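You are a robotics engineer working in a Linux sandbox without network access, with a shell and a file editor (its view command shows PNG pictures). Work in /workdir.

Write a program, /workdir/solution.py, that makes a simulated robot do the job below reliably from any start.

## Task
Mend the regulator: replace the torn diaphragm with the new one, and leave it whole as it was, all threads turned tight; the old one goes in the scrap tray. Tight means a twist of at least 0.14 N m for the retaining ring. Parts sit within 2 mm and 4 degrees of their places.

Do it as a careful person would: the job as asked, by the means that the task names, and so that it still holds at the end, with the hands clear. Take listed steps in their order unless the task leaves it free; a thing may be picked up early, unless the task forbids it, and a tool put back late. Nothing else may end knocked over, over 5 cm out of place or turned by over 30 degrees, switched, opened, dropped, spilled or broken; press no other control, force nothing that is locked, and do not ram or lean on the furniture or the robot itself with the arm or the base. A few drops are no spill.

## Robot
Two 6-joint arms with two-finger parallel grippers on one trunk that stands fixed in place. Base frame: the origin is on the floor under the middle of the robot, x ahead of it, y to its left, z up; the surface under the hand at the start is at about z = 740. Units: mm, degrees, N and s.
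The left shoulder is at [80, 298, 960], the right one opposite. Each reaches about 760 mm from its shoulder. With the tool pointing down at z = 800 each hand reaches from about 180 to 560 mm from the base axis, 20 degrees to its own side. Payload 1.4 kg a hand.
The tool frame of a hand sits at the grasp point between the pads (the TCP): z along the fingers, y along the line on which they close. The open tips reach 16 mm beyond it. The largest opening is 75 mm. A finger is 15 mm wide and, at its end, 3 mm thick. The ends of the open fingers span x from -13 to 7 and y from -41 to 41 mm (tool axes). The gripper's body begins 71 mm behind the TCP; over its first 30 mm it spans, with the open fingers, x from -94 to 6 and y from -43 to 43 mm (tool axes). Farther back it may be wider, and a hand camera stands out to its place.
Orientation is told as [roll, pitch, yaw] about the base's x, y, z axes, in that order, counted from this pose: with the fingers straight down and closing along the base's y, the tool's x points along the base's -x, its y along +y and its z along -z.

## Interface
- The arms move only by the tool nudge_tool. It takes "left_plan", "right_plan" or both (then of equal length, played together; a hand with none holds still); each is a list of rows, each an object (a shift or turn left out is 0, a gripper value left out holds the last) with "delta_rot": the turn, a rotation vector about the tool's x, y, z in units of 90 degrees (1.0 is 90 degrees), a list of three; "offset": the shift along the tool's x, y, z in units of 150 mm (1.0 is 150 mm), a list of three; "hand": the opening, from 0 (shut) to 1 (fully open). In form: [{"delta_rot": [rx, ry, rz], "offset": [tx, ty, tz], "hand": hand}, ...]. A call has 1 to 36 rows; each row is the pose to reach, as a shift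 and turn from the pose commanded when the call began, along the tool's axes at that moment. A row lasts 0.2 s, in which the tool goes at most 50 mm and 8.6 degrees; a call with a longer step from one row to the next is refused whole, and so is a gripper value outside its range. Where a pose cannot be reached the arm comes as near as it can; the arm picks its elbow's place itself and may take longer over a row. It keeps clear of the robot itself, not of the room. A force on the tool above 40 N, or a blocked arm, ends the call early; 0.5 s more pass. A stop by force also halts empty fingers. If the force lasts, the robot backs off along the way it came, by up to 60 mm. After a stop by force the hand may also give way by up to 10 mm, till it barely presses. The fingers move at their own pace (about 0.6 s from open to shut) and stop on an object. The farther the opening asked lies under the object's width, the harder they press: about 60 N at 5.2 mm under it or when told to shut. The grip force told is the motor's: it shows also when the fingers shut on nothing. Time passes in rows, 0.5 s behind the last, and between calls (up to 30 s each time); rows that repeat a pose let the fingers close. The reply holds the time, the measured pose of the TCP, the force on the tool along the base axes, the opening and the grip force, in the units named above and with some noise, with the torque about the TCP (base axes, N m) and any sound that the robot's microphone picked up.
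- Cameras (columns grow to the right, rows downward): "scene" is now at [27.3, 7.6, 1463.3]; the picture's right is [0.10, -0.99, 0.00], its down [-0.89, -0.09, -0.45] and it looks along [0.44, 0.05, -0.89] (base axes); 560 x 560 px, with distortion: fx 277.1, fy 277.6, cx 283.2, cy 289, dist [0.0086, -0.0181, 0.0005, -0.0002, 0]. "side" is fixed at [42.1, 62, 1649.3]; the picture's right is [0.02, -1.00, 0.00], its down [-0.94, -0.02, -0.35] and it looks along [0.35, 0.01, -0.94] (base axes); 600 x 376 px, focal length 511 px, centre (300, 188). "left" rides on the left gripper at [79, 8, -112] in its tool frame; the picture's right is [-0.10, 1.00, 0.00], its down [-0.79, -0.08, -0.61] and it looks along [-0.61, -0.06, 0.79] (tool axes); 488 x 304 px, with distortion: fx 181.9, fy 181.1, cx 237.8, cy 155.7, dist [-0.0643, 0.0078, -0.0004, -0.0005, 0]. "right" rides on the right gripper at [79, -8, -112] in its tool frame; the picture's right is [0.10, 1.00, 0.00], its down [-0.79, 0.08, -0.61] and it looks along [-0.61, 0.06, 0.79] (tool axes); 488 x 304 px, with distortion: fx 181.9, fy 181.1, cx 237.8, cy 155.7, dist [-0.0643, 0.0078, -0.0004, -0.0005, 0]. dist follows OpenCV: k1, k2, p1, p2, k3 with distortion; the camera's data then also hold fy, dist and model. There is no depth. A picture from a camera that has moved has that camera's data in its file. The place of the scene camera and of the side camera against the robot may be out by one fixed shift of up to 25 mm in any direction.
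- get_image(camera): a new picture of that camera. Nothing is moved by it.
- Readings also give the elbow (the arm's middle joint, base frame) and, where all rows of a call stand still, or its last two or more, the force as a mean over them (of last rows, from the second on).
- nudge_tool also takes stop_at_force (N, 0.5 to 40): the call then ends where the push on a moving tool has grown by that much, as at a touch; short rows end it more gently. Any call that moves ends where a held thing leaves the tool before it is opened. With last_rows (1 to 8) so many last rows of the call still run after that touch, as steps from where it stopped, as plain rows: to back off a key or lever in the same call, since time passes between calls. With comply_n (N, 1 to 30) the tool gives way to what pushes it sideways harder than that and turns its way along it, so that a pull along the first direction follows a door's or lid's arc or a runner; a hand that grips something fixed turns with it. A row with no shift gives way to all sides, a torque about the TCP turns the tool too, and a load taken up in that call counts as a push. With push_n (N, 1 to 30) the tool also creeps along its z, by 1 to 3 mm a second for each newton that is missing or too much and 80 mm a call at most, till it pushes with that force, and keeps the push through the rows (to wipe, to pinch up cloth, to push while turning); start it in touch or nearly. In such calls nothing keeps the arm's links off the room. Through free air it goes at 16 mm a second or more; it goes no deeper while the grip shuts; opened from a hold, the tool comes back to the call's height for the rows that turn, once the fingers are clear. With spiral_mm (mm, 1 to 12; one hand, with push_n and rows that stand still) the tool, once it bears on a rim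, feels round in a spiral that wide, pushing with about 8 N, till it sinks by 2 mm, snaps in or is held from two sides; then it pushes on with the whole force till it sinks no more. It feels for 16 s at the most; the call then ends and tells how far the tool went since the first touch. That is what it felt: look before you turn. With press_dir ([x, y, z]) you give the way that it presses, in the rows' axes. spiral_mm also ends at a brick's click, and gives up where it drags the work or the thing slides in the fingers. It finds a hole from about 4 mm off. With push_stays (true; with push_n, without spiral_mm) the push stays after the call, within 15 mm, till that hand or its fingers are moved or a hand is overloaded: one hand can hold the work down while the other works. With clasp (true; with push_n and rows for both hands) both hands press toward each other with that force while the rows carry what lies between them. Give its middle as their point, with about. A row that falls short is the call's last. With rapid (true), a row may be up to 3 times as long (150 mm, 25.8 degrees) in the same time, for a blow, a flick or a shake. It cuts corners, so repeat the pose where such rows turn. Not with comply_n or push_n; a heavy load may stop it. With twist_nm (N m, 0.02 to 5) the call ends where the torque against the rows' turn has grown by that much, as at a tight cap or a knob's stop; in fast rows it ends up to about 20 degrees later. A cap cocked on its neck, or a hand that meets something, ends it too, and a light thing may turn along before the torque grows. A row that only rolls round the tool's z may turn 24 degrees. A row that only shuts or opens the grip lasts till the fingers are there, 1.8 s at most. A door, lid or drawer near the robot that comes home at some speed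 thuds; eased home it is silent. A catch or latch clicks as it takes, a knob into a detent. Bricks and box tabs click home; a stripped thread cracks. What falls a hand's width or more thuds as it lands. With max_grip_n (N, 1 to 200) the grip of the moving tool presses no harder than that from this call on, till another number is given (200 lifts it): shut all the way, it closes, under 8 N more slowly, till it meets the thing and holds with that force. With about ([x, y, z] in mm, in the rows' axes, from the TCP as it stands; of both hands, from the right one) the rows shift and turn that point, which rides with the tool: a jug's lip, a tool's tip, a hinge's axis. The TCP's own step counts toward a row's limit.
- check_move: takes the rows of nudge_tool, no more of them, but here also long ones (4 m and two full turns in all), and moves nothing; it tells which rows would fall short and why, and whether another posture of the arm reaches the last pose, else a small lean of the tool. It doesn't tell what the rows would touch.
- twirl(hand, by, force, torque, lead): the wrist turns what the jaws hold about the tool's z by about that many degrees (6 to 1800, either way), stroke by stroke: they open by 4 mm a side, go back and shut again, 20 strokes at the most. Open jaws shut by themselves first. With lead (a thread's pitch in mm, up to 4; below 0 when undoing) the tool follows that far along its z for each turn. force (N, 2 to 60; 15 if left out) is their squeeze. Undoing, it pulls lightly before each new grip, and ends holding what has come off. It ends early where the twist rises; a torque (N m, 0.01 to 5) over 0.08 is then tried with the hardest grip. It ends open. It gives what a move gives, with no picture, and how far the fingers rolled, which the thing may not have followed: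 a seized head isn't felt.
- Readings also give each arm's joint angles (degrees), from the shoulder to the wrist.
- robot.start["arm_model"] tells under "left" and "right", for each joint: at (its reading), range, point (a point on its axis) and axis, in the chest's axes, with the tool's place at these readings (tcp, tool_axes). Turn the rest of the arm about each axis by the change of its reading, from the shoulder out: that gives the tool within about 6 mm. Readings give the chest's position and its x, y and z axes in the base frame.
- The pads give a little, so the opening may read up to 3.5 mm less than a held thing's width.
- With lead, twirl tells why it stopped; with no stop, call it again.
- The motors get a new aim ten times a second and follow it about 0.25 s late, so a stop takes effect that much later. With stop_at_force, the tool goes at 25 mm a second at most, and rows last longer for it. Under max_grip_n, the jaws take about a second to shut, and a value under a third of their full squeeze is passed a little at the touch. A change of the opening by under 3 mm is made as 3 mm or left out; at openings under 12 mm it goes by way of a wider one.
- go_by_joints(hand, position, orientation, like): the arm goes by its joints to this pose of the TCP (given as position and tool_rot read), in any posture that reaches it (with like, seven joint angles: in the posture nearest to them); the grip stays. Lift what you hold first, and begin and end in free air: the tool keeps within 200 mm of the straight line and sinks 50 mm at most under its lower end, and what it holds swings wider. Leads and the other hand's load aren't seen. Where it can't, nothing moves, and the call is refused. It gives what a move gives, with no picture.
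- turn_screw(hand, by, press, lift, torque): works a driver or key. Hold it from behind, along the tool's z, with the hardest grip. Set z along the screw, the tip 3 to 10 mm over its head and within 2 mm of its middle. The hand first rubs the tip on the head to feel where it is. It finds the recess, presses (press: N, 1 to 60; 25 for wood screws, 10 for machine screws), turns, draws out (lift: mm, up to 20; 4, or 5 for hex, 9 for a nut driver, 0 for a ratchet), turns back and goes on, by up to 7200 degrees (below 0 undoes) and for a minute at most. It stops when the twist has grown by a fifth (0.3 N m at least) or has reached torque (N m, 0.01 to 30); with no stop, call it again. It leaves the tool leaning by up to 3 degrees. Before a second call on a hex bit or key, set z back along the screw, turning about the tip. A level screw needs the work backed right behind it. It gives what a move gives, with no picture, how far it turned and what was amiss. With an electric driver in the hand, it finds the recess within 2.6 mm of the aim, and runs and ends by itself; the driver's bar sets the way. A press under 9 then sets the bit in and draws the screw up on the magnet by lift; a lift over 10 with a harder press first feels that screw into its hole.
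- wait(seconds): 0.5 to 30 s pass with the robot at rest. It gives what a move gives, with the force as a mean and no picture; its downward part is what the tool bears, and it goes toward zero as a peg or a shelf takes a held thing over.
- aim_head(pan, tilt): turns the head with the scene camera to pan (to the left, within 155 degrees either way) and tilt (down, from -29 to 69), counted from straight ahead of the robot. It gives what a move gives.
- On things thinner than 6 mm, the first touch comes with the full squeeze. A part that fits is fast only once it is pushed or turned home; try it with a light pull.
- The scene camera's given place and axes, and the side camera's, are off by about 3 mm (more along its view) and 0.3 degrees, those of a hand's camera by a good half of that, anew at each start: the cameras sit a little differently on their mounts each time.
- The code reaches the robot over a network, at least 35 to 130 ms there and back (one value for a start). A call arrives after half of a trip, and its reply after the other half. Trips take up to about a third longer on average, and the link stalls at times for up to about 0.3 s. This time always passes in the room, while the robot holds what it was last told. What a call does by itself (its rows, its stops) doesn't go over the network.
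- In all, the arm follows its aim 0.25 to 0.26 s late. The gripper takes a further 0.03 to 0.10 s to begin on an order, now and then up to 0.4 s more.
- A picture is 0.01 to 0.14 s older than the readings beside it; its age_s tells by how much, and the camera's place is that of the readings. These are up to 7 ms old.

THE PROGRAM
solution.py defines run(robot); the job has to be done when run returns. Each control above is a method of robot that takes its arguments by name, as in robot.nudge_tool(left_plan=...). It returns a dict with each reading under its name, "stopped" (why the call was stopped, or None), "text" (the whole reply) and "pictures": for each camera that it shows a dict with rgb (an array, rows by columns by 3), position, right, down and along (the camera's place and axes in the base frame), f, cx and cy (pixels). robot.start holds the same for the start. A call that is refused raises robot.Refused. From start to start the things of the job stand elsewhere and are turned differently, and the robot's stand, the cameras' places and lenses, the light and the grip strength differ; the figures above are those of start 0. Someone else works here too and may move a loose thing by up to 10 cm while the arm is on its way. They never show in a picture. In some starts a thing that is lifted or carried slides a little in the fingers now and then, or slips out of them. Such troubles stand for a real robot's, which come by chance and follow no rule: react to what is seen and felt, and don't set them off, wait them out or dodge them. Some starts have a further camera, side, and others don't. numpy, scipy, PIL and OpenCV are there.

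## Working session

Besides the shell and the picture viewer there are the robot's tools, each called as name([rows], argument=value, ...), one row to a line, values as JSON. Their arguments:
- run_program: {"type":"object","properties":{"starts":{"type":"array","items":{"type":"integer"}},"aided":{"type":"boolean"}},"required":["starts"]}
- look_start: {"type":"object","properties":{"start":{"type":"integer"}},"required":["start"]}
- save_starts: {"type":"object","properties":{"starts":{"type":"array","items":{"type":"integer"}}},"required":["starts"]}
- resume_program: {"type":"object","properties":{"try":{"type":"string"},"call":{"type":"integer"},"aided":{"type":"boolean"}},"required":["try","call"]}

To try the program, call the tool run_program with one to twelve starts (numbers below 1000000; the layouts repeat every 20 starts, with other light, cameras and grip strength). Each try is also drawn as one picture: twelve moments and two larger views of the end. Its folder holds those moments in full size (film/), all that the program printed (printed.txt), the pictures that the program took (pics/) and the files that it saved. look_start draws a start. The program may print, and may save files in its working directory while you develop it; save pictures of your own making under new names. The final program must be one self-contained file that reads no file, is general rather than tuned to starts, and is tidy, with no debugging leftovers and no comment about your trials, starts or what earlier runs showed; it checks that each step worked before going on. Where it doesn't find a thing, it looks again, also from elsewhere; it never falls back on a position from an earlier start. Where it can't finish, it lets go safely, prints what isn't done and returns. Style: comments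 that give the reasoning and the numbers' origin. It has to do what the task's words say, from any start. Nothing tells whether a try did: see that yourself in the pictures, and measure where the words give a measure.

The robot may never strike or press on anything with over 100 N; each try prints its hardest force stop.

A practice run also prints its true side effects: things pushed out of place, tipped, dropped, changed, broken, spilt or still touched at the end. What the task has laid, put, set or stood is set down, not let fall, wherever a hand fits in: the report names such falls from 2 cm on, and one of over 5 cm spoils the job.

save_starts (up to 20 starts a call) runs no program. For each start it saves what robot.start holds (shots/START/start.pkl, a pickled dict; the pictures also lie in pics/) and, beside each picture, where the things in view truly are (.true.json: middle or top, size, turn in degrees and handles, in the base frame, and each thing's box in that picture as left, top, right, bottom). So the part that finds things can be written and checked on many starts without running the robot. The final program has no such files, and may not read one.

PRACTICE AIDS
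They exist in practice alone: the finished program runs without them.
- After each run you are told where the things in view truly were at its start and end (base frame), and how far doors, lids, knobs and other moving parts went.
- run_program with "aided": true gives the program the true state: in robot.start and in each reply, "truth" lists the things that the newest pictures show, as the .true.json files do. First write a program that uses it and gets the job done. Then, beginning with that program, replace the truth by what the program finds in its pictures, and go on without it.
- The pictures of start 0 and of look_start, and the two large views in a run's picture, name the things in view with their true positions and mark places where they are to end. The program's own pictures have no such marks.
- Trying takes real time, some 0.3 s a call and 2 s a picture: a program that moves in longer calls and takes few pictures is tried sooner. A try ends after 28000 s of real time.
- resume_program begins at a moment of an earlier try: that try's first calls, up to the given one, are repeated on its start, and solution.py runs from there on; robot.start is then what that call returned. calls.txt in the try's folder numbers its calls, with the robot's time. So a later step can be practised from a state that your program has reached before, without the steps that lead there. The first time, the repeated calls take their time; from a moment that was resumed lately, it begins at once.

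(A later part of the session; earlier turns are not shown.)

View /workdir/runs/019_start2/film.png

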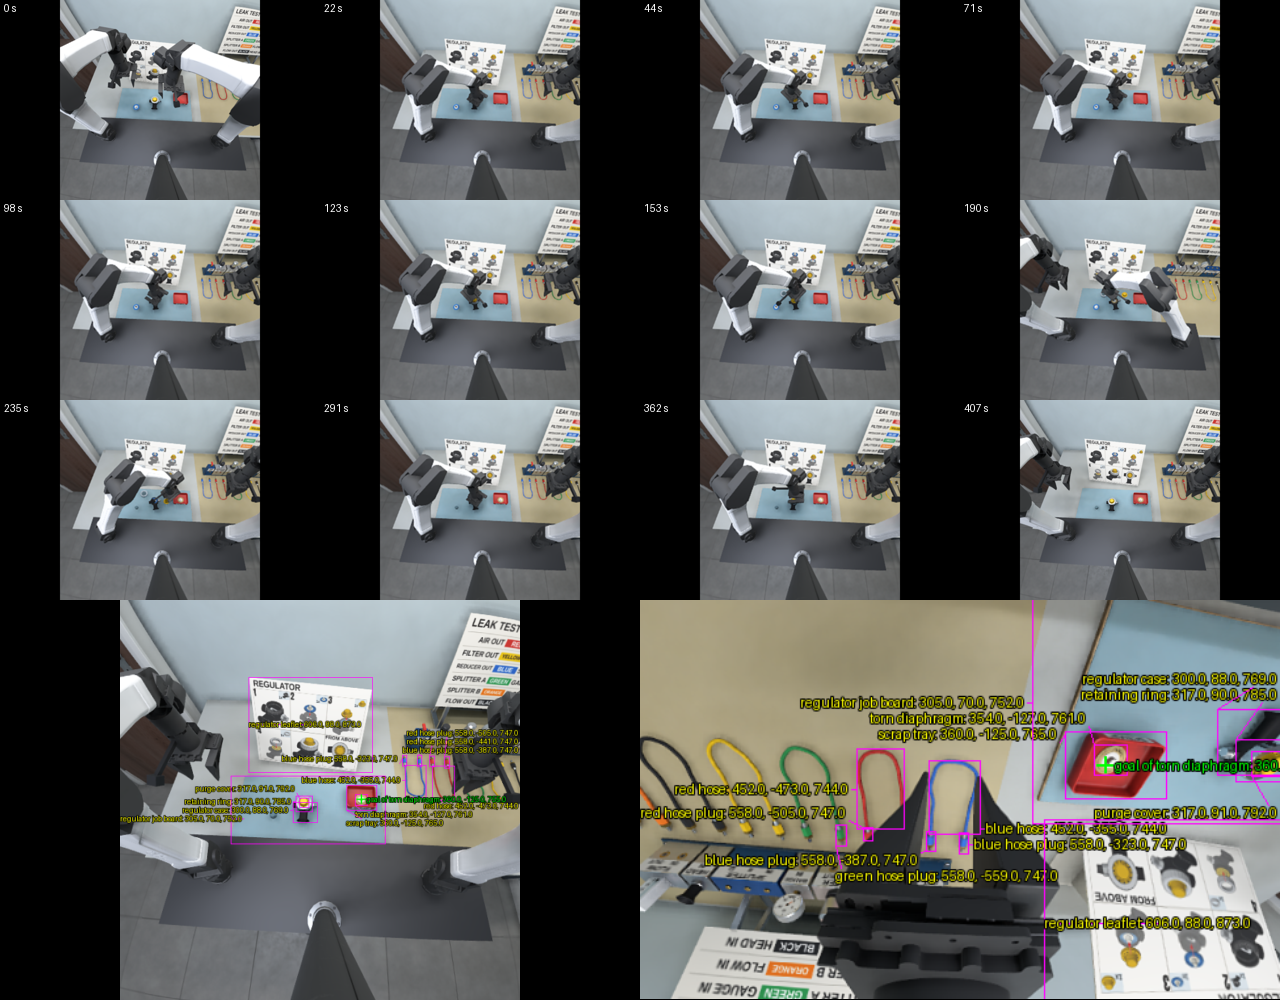

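```bash
cd /workdir; ls; ls src dev runs; wc -l src/*; cat src/a_head.py src/b_things.py src/c_view.py
```

```text
dev
pics
runs
shots
solution.py
src
start0
tmp
dev:
e1.py
e10.py
e11.py
e12.py
e13.py
e14.py
e15.py
e16.py
e2.py
e3.py
e4.py
e5.py
e6.py
e7.py
e8.py
e9.py
geo.py
ik.py
lib0.py
lib1.py
lib2.py
lib3.py
mont.py
vis0.py
viz.py

runs:
002_start17
003_start17
004_start17
005_start17
006_start17
007_start0
007_start11
007_start12
007_start18
007_start3
007_start7
008_start0
009_start0
010_start0
011_start0
012_start0
012_start12
012_start7
013_start0
014_start0
015_start0
016_start0
017_start0
018_start2
019_start18
019_start2

src:
a_head.py
b_things.py
c_view.py
e_arm.py
f_job.py
z_aid.py
z_truth.py
   55 src/a_head.py
   23 src/b_things.py
  124 src/c_view.py
  248 src/e_arm.py
  366 src/f_job.py
   34 src/z_aid.py
   37 src/z_truth.py
  887 total
"""Mend the regulator: ring off, cover out, torn diaphragm to the scrap tray,
new diaphragm in, cover in, ring on and tight.

The arms' readings are off by degrees and the parts fit within a millimetre, so
every hand picture also corrects a model of the arm: the mat's edges tell where
the camera is, the fingers' outline how it sits on the hand.  All places are in
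the frame that the mat defines.  Units: mm, degrees, N, N m.
"""
from collections import namedtuple

import cv2
import numpy as np
from scipy.ndimage import gaussian_filter1d, uniform_filter1d
from scipy.spatial.transform import Rotation

UP = np.array([0., 0., 1.])


class Trouble(Exception):
    """A step cannot be finished."""


class Slipped(Exception):
    """The part is no longer in the fingers."""


def rot(vector):
    return cv2.Rodrigues(np.radians(np.asarray(vector, float)))[0]


def rotvec(matrix):
    return np.degrees(Rotation.from_matrix(matrix).as_rotvec())


def heading(yaw):
    return rot(yaw * UP)[:, 0]


def wrap(angle):
    return (angle + 180) % 360 - 180


def level(point, z):
    return np.array([point[0], point[1], z], float)


def apart(a, b):
    return np.linalg.norm((np.asarray(a) - b)[..., :2], axis=-1)


def down(yaw, lean):
    """Tool axes with the fingers down, their tips leaning out toward yaw."""
    return rot(yaw * UP) @ np.diag([-1., 1., -1.]) @ rot([0, -lean, 0])


# ---------------------------------------------------------------- the things
# Sizes as measured in the cameras' pictures; heights count from a thing's foot.

MAT_Z = 751.
MAT_HALF = np.array([138.2, 278.2])
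STAND_Z = 765.                      # top of the post that the new diaphragm lies on
TRAY_FLOOR_Z, TRAY_RIM_Z = 755., 779.
NECK_Z = 787.                       # top of the case's threaded neck
PITCH = 1.5                         # the ring comes off after 2.5 turns
THREAD_DEGREES = 900.

# grip: height of the grip point; width: what the jaws read on the part;
# squeeze: N; seat: z of its foot when it is laid in or on the case.
Part = namedtuple('Part', 'title radius height grip opening width squeeze seat')
PARTS = {
    'ring': Part('retaining ring', 29.5, 14, 9.5, 75, 57.5, 200, 778 + PITCH * THREAD_DEGREES / 360),
    'cover': Part('purge cover', 23, 21, 14, 45, 27.2, 20, 782),
    'old': Part('torn diaphragm', 23, 13, 11.5, 30, 10.3, 20, 779),
    'new': Part('new diaphragm', 23, 13, 11.5, 30, 10.3, 20, 779),
}
RING_TIGHT_Z = 778.


# -------------------------------------------------------------------- pictures

class View:
    """A picture with its camera's lens and pose (t, R)."""

    def __init__(self, picture):
        self.rgb = np.asarray(picture['rgb'], np.float32)
        self.f = np.array([picture['f'], picture.get('fy', picture['f'])])
        self.c = np.array([picture['cx'], picture['cy']]) - .5
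        self.dist = np.asarray(picture.get('dist', np.zeros(5)), float)
        self.t = np.array(picture['position'], float)
        axes = np.array([picture['right'], picture['down'], picture['along']], float)
        self.R = Rotation.from_matrix(axes.T).as_matrix()

    def project(self, points, t=None, R=None):
        c = (np.asarray(points, float) - (self.t if t is None else t)) @ (self.R if R is None else R)
        depth = np.maximum(c[..., 2], 1e-3)
        x, y = c[..., 0] / depth, c[..., 1] / depth
        k1, k2, p1, p2, k3 = self.dist
        r2 = x * x + y * y
        near = r2 < 4               # the lens polynomial folds back far outside the picture
        r2 = np.minimum(r2, 4)
        gain = 1 + r2 * (k1 + r2 * (k2 + r2 * k3))
        u = x * gain + near * (2 * p1 * x * y + p2 * (r2 + 2 * x * x))
        v = y * gain + near * (2 * p2 * x * y + p1 * (r2 + 2 * y * y))
        return np.stack([u, v], -1) * self.f + self.c

    def inside(self, uv, margin=1):
        return ((uv >= margin) & (uv <= np.array(self.rgb.shape[1::-1]) - 1 - margin)).all(-1)

    def colours(self, uv):
        grid = np.clip(uv, -1e4, 1e4).astype(np.float32).reshape(len(uv), -1, 2)
        found = cv2.remap(self.rgb, grid[..., 0], grid[..., 1], cv2.INTER_LINEAR)
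        return found.reshape(uv.shape[:-1] + (3,))


def blueness(colour):
    return np.log((colour[..., 2] + 4) / (colour[..., 0] + 4))


def peak(slope, steps, allowed=True):
    """Per row of slope: the step of its highest allowed peak, and that peak's height."""
    left, middle, right = slope[:, :-2], slope[:, 1:-1], slope[:, 2:]
    allowed = np.broadcast_to(allowed, slope.shape)[:, 1:-1]
    height = np.where(allowed & (middle >= left) & (middle >= right), middle, 0)
    at = np.arange(len(slope)), height.argmax(1)
    shift = (left[at] - right[at]) / np.minimum(left[at] - 2 * middle[at] + right[at], -1e-9)
    return steps[at[1] + 1] + .5 * np.clip(shift, -1, 1) * (steps[1] - steps[0]), height[at]


def mat_colour(view, board):
    grid = np.stack(np.meshgrid(np.linspace(-.8, .8, 15), np.linspace(-.9, .9, 31)), -1).reshape(-1, 2)
    uv = view.project(np.c_[grid * MAT_HALF + board, np.full(len(grid), MAT_Z)])
    seen = view.colours(uv)[view.inside(uv)]
    if len(seen) < 5:
        raise Trouble('the mat is not in view')
    return np.median(seen[seen[:, 1] >= .6 * np.percentile(seen[:, 1], 85)], 0)


def mat_edges(view, board, reach):
    """Points of the mat's outline, where they are seen, the edge's normal there, and a weight."""
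    corners = MAT_HALF * np.array([[1, 1], [-1, 1], [-1, -1], [1, -1], [1, 1]])
    sides = [np.linspace(a, b, int(np.linalg.norm(b - a) / 5) + 1)[2:-2] for a, b in zip(corners, corners[1:])]
    points = np.vstack([np.c_[side + board, np.full(len(side), MAT_Z)] for side in sides])
    along = np.vstack([np.c_[np.gradient(side, axis=0), np.zeros(len(side))] for side in sides]) / 25
    uv = view.project(points)
    tangent = view.project(points + along) - uv
    length = np.linalg.norm(tangent, axis=1) + 1e-9
    tangent /= length[:, None]
    normal = np.c_[-tangent[:, 1], tangent[:, 0]]
    normal *= np.sign(((view.project(points + np.cross(along, UP)) - uv) * normal).sum(1))[:, None]
    steps = np.arange(-reach - 6, reach + 6.01, .5)
    line = uv[:, None] + steps[:, None] * normal[:, None]
    colour = sum(view.colours(line + k * tangent[:, None]) for k in (-1, 0, 1)) / 3
    # The mat is bluer than the table by about 0.27 and about as bright.
    mat = mat_colour(view, board)
    smooth = uniform_filter1d(colour, 7, axis=1)
    inner, outer = smooth[:, :-12], smooth[:, 12:]
    drop, shown = blueness(inner) - blueness(outer), view.inside(line, 2)
    allowed = ((abs(blueness(inner) - blueness(mat)) < .13) & (drop > .11) & (drop < .65)
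               & (outer[..., 1] > .6 * inner[..., 1]) & (outer[..., 1] < 1.7 * inner[..., 1])
               & (inner[..., 1] > .3 * mat[1]) & shown[:, :-12] & shown[:, 12:] & (abs(steps[6:-6]) <= reach))
    slope = -np.gradient(gaussian_filter1d(blueness(colour), 2, axis=1), axis=1)[:, 6:-6]
    offset, height = peak(slope, steps[6:-6], allowed)
    seen = uv + (offset[:, None] - .4) * normal     # the board's side draws the edge out by 0.4 px
    weight = np.minimum(1, length * 25 / 3)         # points under 3 px apart repeat each other
    return [a[height > 0] for a in (points, seen, normal, weight)]


# A finger's outline as the hand camera sees it (tool frame, y from the pad):
# the outer edge from root to tip, then the pad's edge from tip to root.
FINGER = [np.c_[[6.5] * 10, [23.4, 19.55, 16.2, 12.8, 9.46, 6.95, 5.5, 4.63, 3.7, 3.],
                [-50, -40, -32, -24, -16, -8, 0, 5, 10, 14]],
          np.c_[[4.67, .11, -3.59, -7.05, -11.53, -18.19, -23.24, -30.63, -38.86], [0] * 9,
                [14.97, 15.05, 14.9, 12.11, 7.38, -.68, -9.83, -21.8, -33.16]]]


def finger_edges(view, tcp, R, width, reach):
    """As mat_edges, for the dark fingers' outline; the points are in the tool frame."""
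    found, steps = [], np.arange(-reach, reach + .01, .25)
    for side in (1, -1):
        for outline in FINGER:
            points = (outline + [0, width / 2, 0]) * [1, side, 1]
            uv = view.project(tcp + points @ R.T)
            tangent = np.gradient(uv, axis=0)
            normal = side * np.c_[-tangent[:, 1], tangent[:, 0]] / np.linalg.norm(tangent, axis=1)[:, None]
            grey = view.colours(uv[:, None] + steps[:, None] * normal[:, None]).mean(2)
            offset, height = peak(np.gradient(gaussian_filter1d(grey, 2, axis=1), axis=1), steps)
            good = (height > 3) & (abs(offset) < reach - .6) & (grey[:, 0] < 110)
            found.append([a[good] for a in (points, uv + offset[:, None] * normal, normal, np.full(len(uv), .5))])
    return [np.concatenate(a) for a in zip(*found)]


def robust(residual, scale):
    """Least-squares weights that forget points lying more than about scale off."""
    return 1 / (1 + (residual / scale) ** 2) ** 2 / scale ** 2


def jacobian(function, size):
    """The function's value at zero and its derivatives there."""
    value = function(np.zeros(size))
    return value, np.stack([(function(step * 1e-3) - value) / 1e-3 for step in np.eye(size)], 1)
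```

```bash
cd /workdir; cat src/e_arm.py
```

```text
# --------------------------------------------------------------------- the arms

JOINTS = [0, 1, 3, 4, 5, 6]                             # the third reading is no joint
PLAY = np.array([.13, .39, .23, .23, .1, .19])          # degrees by which friction holds a joint back
STIFFNESS = np.array([75., 75, 75, 10, 10, 10])         # N m per radian, from pressing with known bends
MID_POSTURE = np.array([0., 45, 85, 35, 90, 0])
GRIP_POINT = np.array([.5, 0, 12])                      # between the pads, 4 mm from their tips
# The arm's errors and their likely sizes: joint zeros, their drift with posture, a part that is
# new in each posture, the arm's place against the mat, and the camera's shift and turn on the hand.
ZERO, DRIFT, LOCAL, BASE, MOUNT, TURN = (slice(a, b) for a, b in
                                         ((0, 6), (6, 12), (12, 18), (18, 21), (21, 24), (24, 27)))
SPREAD = np.r_[[2.5] * 6, [.7] * 6, [.12] * 6, [10, 10, 2], [1.7, 1, 2], [.2] * 3]


class Arm:
    """One arm, told to move its true grip point; it learns its errors from each picture."""

    def __init__(self, job, side):
        self.job, self.side = job, side
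        model = job.reading['arm_model'][side]
        chest, axes = np.array(job.reading['chest position']), np.array(job.reading['chest axes']).T
        self.q0 = np.array(model['at'])[JOINTS]
        self.range = np.array(model['range'])[JOINTS]
        self.points = np.array(model['point'])[JOINTS] @ axes.T + chest
        self.axes = np.array(model['axis'])[JOINTS] @ axes.T
        self.axes /= np.linalg.norm(self.axes, axis=1)[:, None]
        self.tcp = axes @ model['tcp'] + chest
        self.tool = Rotation.from_matrix(axes @ np.array(model['tool_axes']).T).as_matrix()
        self.errors, self.covariance = np.zeros(27), np.diag(SPREAD ** 2)
        self.q_seen, self.calibrated = self.q0, False
        self.start_from_reading()

    def read(self, name):
        return np.array(self.job.reading[self.side + '_' + name], float)

    @property
    def q(self):
        return self.read('joint angles')[JOINTS]

    def chain(self, q):
        """TCP, tool axes, and each joint's point and axis, as the robot reckons them."""
        R, t, points, axes = np.eye(3), np.zeros(3), [], []
        for axis, point, angle in zip(self.axes, self.points, q - self.q0):
            points.append(R @ point + t)
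            axes.append(R @ axis)
            turn = rot(axis * angle)
            t, R = t + R @ (point - turn @ point), R @ turn
        return R @ self.tcp + t, R @ self.tool, np.array(points), np.array(axes)

    def true_chain(self, q):
        e = self.errors
        tcp, R, points, axes = self.chain(q + e[ZERO] + e[DRIFT] * np.radians(q - MID_POSTURE) + e[LOCAL])
        return tcp + e[BASE], R, points + e[BASE], axes

    def corrected(self, place, axes):
        """A frame on the hand, as read, carried over to where it truly is."""
        (tcp, R), (true_tcp, true_R) = self.chain(self.q)[:2], self.true_chain(self.q)[:2]
        return true_tcp + true_R @ R.T @ (place - tcp), true_R @ R.T @ axes

    def read_pose(self):
        turn = Rotation.from_euler('xyz', self.read('tool_rot'), degrees=True).as_matrix()
        return self.read('position'), turn @ down(0, 0)

    def pose(self):
        return self.corrected(*self.read_pose())

    def at(self):
        """The true grip point and tool axes."""
        tcp, R = self.pose()
        return tcp + R @ GRIP_POINT, R

    def aimed(self):
        tcp, R = self.true_chain(self.aim)[:2]
        return tcp + R @ GRIP_POINT, R

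    def solve(self, point, R, q):
        """Joint readings near q that bring the grip point to this pose, and whether they do."""
        for _ in range(20):
            tcp, now, points, axes = self.true_chain(q)
            miss = np.r_[point - R @ GRIP_POINT - tcp, rotvec(R @ now.T)]
            if abs(miss).max() < .02:
                break
            J = np.r_[np.radians(np.cross(axes, tcp - points)).T, axes.T]
            step = np.linalg.solve(J.T @ J + 1e-3 * np.eye(6), J.T @ miss)
            q = q + step * min(1, 25 / abs(step).max())
        return q, abs(miss).max() < .5

    def bearing(self, point):
        """The yaw at which the wrist stands straight over this point."""
        way = point - self.points[0]
        return np.degrees(np.arctan2(way[1], way[0]))

    def can_reach(self, point, yaw, lean):
        R = down(yaw, lean)
        q, solved = self.solve(point, R, np.r_[self.axes[0, 2] * self.bearing(point), MID_POSTURE[1:]])
        camera = point + R @ [79, 0, -124]
        # Keep the elbow bent, all joints off their stops, and the camera off the robot's own plate.
        return (solved and q[2] > 32 and (q > self.range[:, 0] + 4).all() and (q < self.range[:, 1] - 4).all()
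                and (camera[0] > 195 or camera[2] > 925))

    # Moving.  Rows count from the last command, so that is kept here; it leads
    # the aim by the joints' play and by the bend that gives the wanted push.

    def start_from_reading(self):
        self.command, self.aim = self.read_pose(), self.solve(*self.at(), self.q)[0]
        self.lead, self.bias, self.push = np.zeros(6), np.zeros(6), 0

    def follow(self, path, hold=0):
        """Run through (grip point, tool axes, downward push) and rest for hold rows."""
        (tcp0, R0), rows = self.command, []
        aim, lead, touching = self.aim, self.lead, self.push > 0 or path[-1][2] > 0
        for point, R, push in path:
            q, solved = self.solve(point, R, aim)
            if not solved:
                raise Trouble('the %s hand does not reach' % self.side)
            aim, lead = q, np.clip(lead + 2 * (q - aim), -PLAY, PLAY)
            points, axes = self.true_chain(q)[2:]
            J = np.r_[np.cross(axes, point - points).T, axes.T]
            # The first newtons come from aiming straight down, 2 mm each, as there may be no touch
            # yet.  The rest come from the joint bends that give a force with no sideways part.
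            light = min(push, 3)
            bend = np.linalg.solve(J, [0, 0, -2 * light, 0, 0, 0]) - J[2] * (push - light) / 1000 / STIFFNESS
            tcp, R = self.chain(q + lead + self.bias + np.degrees(bend))[:2]
            rows.append({'offset': list(R0.T @ (tcp - tcp0) / 150), 'delta_rot': list(rotvec(R0.T @ R) / 90)})
        turns = np.diff([[0, 0, 0]] + [row['delta_rot'] for row in rows], axis=0)
        stopped = self.job.call('nudge_tool', **{self.side + '_plan': rows + rows[-1:] * hold},
                                rapid=bool(np.linalg.norm(turns, axis=1).max() > 8 / 90))
        self.command, self.aim, self.lead, self.push = (tcp, R), aim, lead, push
        if stopped:
            self.start_from_reading()       # a stop sets the command to the measured pose
        elif not touching:
            self.bias = self.bias + .4 * np.clip(aim - self.solve(*self.at(), self.q)[0], -1, 1)
        return stopped

    def move(self, point, R, push=0, step=25, turn_step=16, hold=0):
        """A straight move, in rows of at most step mm and turn_step degrees."""
        (start, R0), push0 = self.aimed(), self.push
        # The yaw is taken the way round that the wrist can go: through the arm's own bearing.
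        yaw0, yaw = (wrap(np.degrees(np.arctan2(-axes[0, 1], axes[1, 1])) - self.bearing(at)) + self.bearing(at)
                     for at, axes in ((start, R0), (point, R)))
        tilt = rotvec(R0.T @ rot((yaw0 - yaw) * UP) @ R)
        count = int(np.ceil(max(1, np.linalg.norm(point - start) / step, abs(push - push0) / 6,
                                (abs(yaw - yaw0) + np.linalg.norm(tilt)) / turn_step)))
        path = [(start + (point - start) * s, rot((yaw - yaw0) * s * UP) @ R0 @ rot(tilt * s),
                 push0 + (push - push0) * s) for s in np.arange(1, count + 1) / count]
        for first in range(0, count, 32):
            stopped = self.follow(path[first:first + 32], hold)
            if stopped:
                return stopped
        return None

    def settle(self, point, R, within=.8, step=20):
        """Move, then correct for what friction has kept back."""
        for _ in range(5):
            self.move(point, R, step=step)
            miss = self.at()[0] - point
            if np.hypot(*miss[:2]) < within and abs(miss[2]) < 1.5 * within:
                break

    def relax(self):
        """Stop pushing, and stay where the hand is."""
        point, R = self.aimed()
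        self.move(level(point, self.at()[0][2] + .15 * self.push), R)   # links give 0.15 mm per N, unread
        self.move(*self.at())

    def jaws(self, opening, squeeze=200):
        """Open or shut; returns the width reached."""
        for _ in range(4):
            width = self.read('width')
            if abs(width - opening) < 1.5:
                break
            self.job.call('nudge_tool', **{self.side + '_plan': [{'hand': opening / 75}]}, max_grip_n=squeeze)
            if abs(self.read('width') - width) < .5 or self.read('grasp_force') > .8 * min(squeeze, 50):
                break
        return self.read('width')

    def park(self):
        """Up and out to its own side, clear of the work and of the head camera's view."""
        point, R = self.aimed()
        if point[2] < 850:
            self.move(level(point, 860), R)
        self.move(np.array([300, 370 * np.sign(self.points[0, 1]), 950]), down(0, 0), step=35)

    # Seeing.

    def place_camera(self, view, given):
        """Set the view's pose from the arm's errors; returns its derivatives by them."""
        t, R = self.corrected(*given)
        _, tool, points, axes = self.true_chain(self.q)
        view.t, view.R = t + tool @ self.errors[MOUNT], rot(tool @ self.errors[TURN]) @ R
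        J = np.zeros((6, 27))
        J[:, ZERO] = J[:, LOCAL] = np.r_[np.radians(np.cross(axes, view.t - points)).T, axes.T]
        J[:, DRIFT] = J[:, ZERO] * np.radians(self.q - MID_POSTURE)
        J[:3, BASE], J[:3, MOUNT], J[3:, TURN] = np.eye(3), tool, tool
        return J

    def learn(self, view, given, find_edges, reaches, on_hand):
        """One step of an iterated Kalman filter, with edges sought ever closer."""
        prior, certainty = self.errors, np.linalg.inv(self.covariance)
        for reach in reaches:
            J = self.place_camera(view, given)
            points, seen, normal, weight = find_edges(reach)
            for scale in np.repeat([reach / 1.5, reach / 3, reach / 6], 2):
                tcp, R = self.pose()
                world = tcp + points @ R.T if on_hand else points
                residual, A = jacobian(
                    lambda d: ((view.project(world, view.t + d[:3], rot(d[3:]) @ view.R) - seen) * normal).sum(1), 6)
                A = A @ J
                if on_hand:
                    A[:, :MOUNT.start] = 0      # the fingers move with the camera
                w = .6 * weight * robust(residual, scale)
                H = A.T @ (A * w[:, None]) + certainty
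                self.errors = self.errors - np.linalg.solve(H, A.T @ (w * residual) + certainty @ (self.errors - prior))
                J = self.place_camera(view, given)
        self.covariance = np.linalg.inv(H)
        return int((abs(residual) < .7).sum())

    def look(self, fingers=False):
        """A picture with its true camera pose."""
        view = self.job.picture(self.side)
        given = view.t, view.R
        kept = np.ones(27)
        kept[LOCAL] = np.exp(-abs(self.q - self.q_seen).max() / 15)
        self.q_seen, self.errors = self.q, self.errors * kept
        self.covariance = self.covariance * np.outer(kept, kept) + np.diag(SPREAD ** 2 * (1 - kept ** 2))
        if fingers:
            self.learn(view, given, lambda reach: finger_edges(view, *self.pose(), self.read('width'), reach),
                       (9, 5, 3), True)
        J = self.place_camera(view, given)
        doubt = np.sqrt(np.diag(J @ self.covariance @ J.T)[3:].max())
        view.edges = self.learn(view, given, lambda reach: mat_edges(view, self.job.board, reach),
                                (36, 12, 4, 3) if doubt > 1.2 else (10, 4, 3), False)
        view.hand = self.pose() + (self.read('width'),)
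        return view

    def calibrate(self, centre):
        """Four pictures from well above the work, with the wrist turned differently."""
        yaw = self.bearing(centre)
        centre = self.points[0] + heading(yaw) * np.clip(apart(centre, self.points[0]), 380, 470)
        for back, z, turn, opening in ((50, 910, 0, 75), (50, 870, 40, 30), (50, 870, -40, 30), (0, 840, 0, 75)):
            self.move(level(centre - back * heading(yaw), z), down(yaw + turn, 13), step=35)
            self.jaws(opening)
            edges = self.look(fingers=True).edges
        if edges < 30:
            raise Trouble("the %s hand's camera does not find the mat's edges" % self.side)
        self.calibrated = True
```

```bash
cd /workdir; cat src/f_job.py
```

```text
# ---------------------------------------------------------------------- the job

LEANS = (13, 20, 26, 32)        # 13 degrees sets the fingertips' corner down; more reaches farther
RUN_PUSH = 10.                  # N that keep the case still while the ring runs free
FIRM_PUSH = 27.                 # the mat then holds about 0.26 N m
TIGHT = .2                      # the 0.14 N m asked, and a margin for the wrist's friction


class Job:
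    def __init__(self, robot):
        self.robot, self.reading = robot, robot.start
        self.arms = [Arm(self, 'left'), Arm(self, 'right')]
        self.arm = None                     # the one at work; the other is parked
        self.board = None                   # middle of the mat
        self.foot, self.yaw = {}, {}        # where things were last seen
        self.stack = ['old', 'cover', 'ring']
        self.threaded = True
        self.held, self.hang = None, None   # the part in the fingers, and its foot from the grip point

    def call(self, name, **arguments):
        self.reading = getattr(self.robot, name)(**arguments)
        return self.reading['stopped']

    def picture(self, camera):
        return View(self.robot.get_image(camera=camera)['pictures'][camera])

    # Where things are.

    def place(self, name):
        if name not in self.stack:
            return self.foot[name]
        return level(self.foot['case'], RING_TIGHT_Z if name == 'ring' and self.threaded else PARTS[name].seat)

    def top(self):
        """The height that a carried part has to clear."""
        return max([NECK_Z] + [self.place(name)[2] + PARTS[name].height for name in self.stack])

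    def obstacles(self, but):
        """Everything on the mat, as discs."""
        case = self.foot['case']
        discs = [(case, 48), (case - 45 * heading(self.yaw['case']), 32), (self.foot['tray'], 71), (self.stand, 23)]
        return discs + [(self.foot[name], part.radius) for name, part in PARTS.items()
                        if name not in self.stack and name != but]

    def free_spot(self, name):
        """A place on the mat with room for the open fingers, near the case and within easy reach."""
        steps = [np.arange(-half + 45, half - 44, 5) for half in MAT_HALF]
        spots = np.stack(np.meshgrid(*steps), -1).reshape(-1, 2) + self.board
        spots = np.c_[spots, np.full(len(spots), MAT_Z)]
        room = np.min([apart(spots, centre) - radius for centre, radius in self.obstacles(name)], 0)
        reach = apart(spots, self.arm.points[0])
        cost = (np.maximum(0, 62 - room) * 10 + apart(spots, self.foot['case'])
                + 3 * np.maximum(0, abs(reach - 380) - 70) + 3 * np.maximum(0, 320 - spots[:, 0]))
        return spots[cost.argmin()]

    # Choosing a hand and its attitude.

    def use_hand(self, *points):
        """The hand at work if it reaches these points easily, else the one that is nearer."""
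        reach = {arm: max(apart(point, arm.points[0]) for point in points) for arm in self.arms}
        arm = self.arm if self.arm and reach[self.arm] < 490 else min(self.arms, key=reach.get)
        if arm is not self.arm:
            if self.arm:
                self.arm.park()
            self.arm = arm
            if not arm.calibrated:
                arm.calibrate(self.foot['case'])
            self.travel(level(points[0], 850), self.attitude(points[0], self.lean_for(*points)))

    def yaw_for(self, point, lean):
        bearing = self.arm.bearing(point)
        for turn in (0, 25, -25, 50, -50, 75, -75):
            if all(self.arm.can_reach(level(point, z), bearing + turn, lean) for z in (point[2] + 10, 835)):
                return bearing + turn
        return None

    def lean_for(self, *points):
        """A held part has to stay level, so one lean serves for a whole carry."""
        for lean in LEANS:
            if all(self.yaw_for(point, lean) is not None for point in points):
                return lean
        raise Trouble('the work is out of reach')

    def attitude(self, point, lean):
        yaw = self.yaw_for(point, lean)
        if yaw is None:
            raise Trouble('the work is out of reach')
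        return down(yaw, lean)

    def swing_for(self):
        """The lean and half stroke with which the wrist can go round the ring."""
        ring = self.place('ring')
        for lean, swing in ((13, 88), (13, 66), (20, 66), (26, 55), (32, 44), (32, 30)):
            if all(self.arm.can_reach(level(ring, z), self.arm.bearing(ring) + turn, lean)
                   for turn in (-swing, 0, swing) for z in (785, 825)):
                return lean, swing
        raise Trouble('the ring is out of reach')

    def travel(self, point, R):
        """Up if need be, across, and down."""
        start, R0 = self.arm.aimed()
        clear = self.top() + 5 + (-self.hang[2] if self.held else 8)
        if apart(start, point) > 12:
            if start[2] < clear - 1:
                self.go(level(start, clear), R0, step=10)
            if point[2] < clear - 1:
                self.go(level(point, clear), R)
        self.go(point, R)

    def go(self, point, R, **options):
        stopped = self.arm.move(point, R, **options)
        self.check_hold()
        if stopped:
            raise Trouble('the hand was stopped: %s' % stopped)

    def check_hold(self):
        if self.held and self.arm.read('width') < PARTS[self.held].width - 5:
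            raise Slipped

    # Taking and putting.

    def grip_point(self, name, R):
        lean = np.arccos(-R[2, 2])
        # The fingertip's corner is 3 mm beyond and 6 mm beside the grip point: 4.3 mm down at 13 degrees.
        return self.place(name) + UP * (PARTS[name].grip + 3 * np.cos(lean) + 6 * np.sin(lean) - 4.3)

    def grasp(self, name, attitude, heights=(32, 16)):
        """Come down on the part, looking on the way, and shut the fingers on it."""
        part, arm = PARTS[name], self.arm
        for _ in range(3):
            arm.jaws(part.opening)
            for height in heights:
                for _ in range(5):
                    R = attitude(self.place(name))
                    aim = self.grip_point(name, R)
                    self.travel(aim + height * UP, R)
                    self.find(name)
                    if apart(aim, self.place(name)) < 4:
                        break
                else:
                    raise Trouble('the %s does not stay in one place' % part.title)
            arm.settle(self.grip_point(name, R), R, step=8)
            if abs(arm.jaws(0, part.squeeze) - part.width) < 2.5:
                return
            arm.jaws(part.opening)
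            self.go(arm.aimed()[0] + 30 * UP, R, step=10)
        raise Trouble('the fingers get no proper hold of the %s' % part.title)

    def hold(self, name, gripped_at):
        self.foot[name] = self.place(name)
        self.held, self.hang = name, self.foot[name] - gripped_at
        if name in self.stack:
            self.stack.remove(name)

    def lift(self, name):
        point, R = self.arm.at()
        self.hold(name, point)
        self.go(point + 12 * UP, R, step=4)

    def let_go(self):
        name, arm = self.held, self.arm
        arm.relax()
        self.foot[name] = arm.at()[0] + self.hang
        self.held = None
        arm.jaws(PARTS[name].opening)
        point, R = arm.aimed()
        self.go(point + 32 * UP, R, step=8)

    def bring_over(self, target, attitude, heights):
        """Hold the part's foot at these heights over a target that is looked for anew each time."""
        for height in heights:
            for _ in range(5):
                aim = target(None)
                R = attitude(aim)
                self.turn_hang(R)
                self.travel(level(aim, height) - self.hang, R)
                view = self.arm.look()
                self.see_held(view)
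                if apart(aim, target(view)) < 4:
                    break
            else:
                raise Trouble('the place for the %s keeps changing' % PARTS[self.held].title)
        return R

    def turn_hang(self, R):
        self.hang = R @ self.arm.aimed()[1].T @ self.hang

    def set_down(self, target, lean):
        R = self.bring_over(target, lambda point: self.attitude(point, lean), [self.top() + 5])
        aim = target(None)
        self.go(aim - self.hang + 6 * UP, R, step=8)
        self.go(aim - self.hang, R, push=3, step=3)     # the push finds the surface within 6 mm
        self.let_go()

    def seat(self, attitude):
        """Lower the held part into or onto the neck until it lies home, and leave it pressed."""
        name, arm = self.held, self.arm

        def case(view):
            if view:
                self.find('case', view)
            return self.foot['case']

        clear = self.top() + 5
        for heights in ([clear + 18, clear], [clear], [clear]):
            R = self.bring_over(case, attitude, heights)
            home = level(self.foot['case'], PARTS[name].seat) - self.hang
            arm.settle(level(home, NECK_Z + 4 - self.hang[2]), R, within=.6, step=8)
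            self.go(home, R, push=2, step=3)
            # The play is under a millimetre: circle under a light push until the part drops in.
            for radius in (1.2, 2.2, 3.2, None):
                self.check_hold()
                if arm.at()[0][2] < home[2] + 2:
                    return
                if radius:
                    arm.follow([(home + radius * heading(a), R, 2) for a in range(0, 421, 30)] + [(home, R, 2)])
            self.go(level(home, clear - self.hang[2]), R, step=4)
        raise Trouble('the %s does not go home' % PARTS[name].title)

    def carry(self, name, goal):
        """Bring a part to the mat, the tray or the case, and see that it got there."""
        for _ in range(5):
            try:
                places = [self.place(name)] + ([self.foot[goal]] if goal != 'mat' else [])
                if not self.held:
                    self.use_hand(*places)
                    lean = self.lean_for(*places)
                    self.grasp(name, lambda point: self.attitude(point, lean))
                    self.lift(name)
                lean = np.degrees(np.arccos(-self.arm.aimed()[1][2, 2]))
                if goal == 'case':
                    self.seat(lambda point: self.attitude(point, lean))
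                    self.let_go()
                elif goal == 'tray':
                    self.set_down(self.tray_floor, lean)
                else:
                    spot = self.free_spot(name)
                    self.set_down(lambda view: spot, lean)
            except Slipped:
                self.lost(name)
            if self.lies(name) == goal:
                return
        raise Trouble('the %s does not get to the %s' % (PARTS[name].title, goal))

    def tray_floor(self, view):
        if view:
            self.find('tray', view)
        return level(self.foot['tray'], TRAY_FLOOR_Z)

    def lost(self, name):
        print('The %s slipped out of the fingers; looking for it.' % PARTS[name].title)
        point, R = self.arm.aimed()
        self.foot[name], self.held = level(point, MAT_Z), None
        self.go(level(point, max(point[2], 835)), R)
        self.arm.jaws(PARTS[name].opening)

    # The ring.

    def stroke(self, start, turn, lean, push, parts=1):
        """Turn the gripped ring while pressing the case onto the mat; yields the twist after each part."""
        arm = self.arm
        point = arm.at()[0] if not arm.push else arm.aimed()[0]
        self.go(point, down(start, lean), push=push)
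        for share in np.arange(1, parts + 1) / parts:
            self.go(point, down(start + turn * share, lean), push=push, hold=3 * (parts > 1), turn_step=11)
            yield -np.sign(turn) * arm.read('wrist_torque')[2]

    def regrip_ring(self, sign):
        """Take the ring with the wrist wound back for a stroke in this direction."""
        self.use_hand(self.foot['case'])
        lean, swing = self.swing_for()
        start = self.arm.bearing(self.foot['case']) - sign * swing
        self.grasp('ring', lambda point: down(start, lean), heights=(24,))
        return start, 2 * swing * sign, lean

    def release_ring(self):
        """Let go, rise, and tell how far the case has turned since it was last seen."""
        before = self.yaw['case']
        self.arm.relax()
        self.arm.jaws(75)
        point, R = self.arm.aimed()
        self.go(point + 24 * UP, R, step=8)
        self.find('case')
        return wrap(self.yaw['case'] - before)

    def unscrew(self):
        undone, push = 0, FIRM_PUSH
        for _ in range(24):
            start, turn, lean = self.regrip_ring(1)
            if undone < 20:
                turn = min(turn, 60)        # a ring that sticks would only drag the case round
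            list(self.stroke(start, turn, lean, push))
            dragged = self.release_ring()
            if dragged % 360 > turn - 25 and dragged % 360 < turn + 60:
                push = min(push + 5, 35) if push > RUN_PUSH else FIRM_PUSH
                continue
            undone, push = undone + turn - dragged, RUN_PUSH
            if undone > THREAD_DEGREES + 60 and self.ring_comes_off():
                return
        raise Trouble('the retaining ring does not come off')

    def ring_comes_off(self):
        """Lift the ring a little; a case that rises with it is still on the thread."""
        lean = self.lean_for(self.foot['case'])
        self.threaded = False
        self.grasp('ring', lambda point: self.attitude(point, lean), heights=(24,))
        point, R = self.arm.at()
        self.go(point + 10 * UP, R, step=3)
        if self.case_lifted():
            self.go(point, R, push=2, step=3)
            self.release_ring()
            self.threaded = True
            return False
        self.hold('ring', point)
        return True

    def screw_on(self):
        self.threaded = True
        done = 0
        for _ in range(24):
            start, turn, lean = self.regrip_ring(-1)
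            if done < THREAD_DEGREES - 120:
                turn = max(turn, done - THREAD_DEGREES + 70)
                list(self.stroke(start, turn, lean, RUN_PUSH))
                dragged = -self.release_ring() % 360
                done = THREAD_DEGREES if 45 < dragged < 20 - turn else done - turn - wrap(dragged)
                continue
            # The twist grows by about 0.01 N m a degree until the case slides on the mat.
            firm = 0
            for twist in self.stroke(start, turn, lean, FIRM_PUSH, parts=int(-turn // 11)):
                firm = firm + 1 if twist >= TIGHT else 0
                if firm == 2:
                    self.release_ring()
                    return twist
            self.release_ring()
        raise Trouble('the retaining ring does not get tight')

    def square_up(self, yaw):
        """Turn the whole regulator back; its own weight holds far too little to loosen the ring."""
        for _ in range(4):
            turn = wrap(yaw - self.yaw['case'])
            if abs(turn) < 8:
                return
            lean, swing = self.swing_for()
            turn = np.clip(turn, -2 * swing, 2 * swing)
            start = self.arm.bearing(self.foot['case']) - turn / 2
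            self.grasp('ring', lambda point: down(start, lean), heights=(24,))
            point = self.arm.at()[0]
            for z, share in ((4, 0), (4, .5), (4, 1)):
                self.go(point + z * UP, down(start + turn * share, lean), step=3)
            self.go(point, down(start + turn, lean), push=2, step=3)
            self.release_ring()

    def steps(self):
        return [('find the work', self.survey),
                ('unscrew the retaining ring', self.unscrew),
                ('lay the ring aside', lambda: self.carry('ring', 'mat')),
                ('lift the purge cover out', lambda: self.carry('cover', 'mat')),
                ('put the torn diaphragm in the scrap tray', lambda: self.carry('old', 'tray')),
                ('put the new diaphragm in', lambda: self.carry('new', 'case')),
                ('put the purge cover back', lambda: self.carry('cover', 'case')),
                ('set the ring on the neck', lambda: self.carry('ring', 'case')),
                ('turn the ring tight', self.screw_on),
                ('set the regulator straight', lambda: self.square_up(self.first_yaw))]
```

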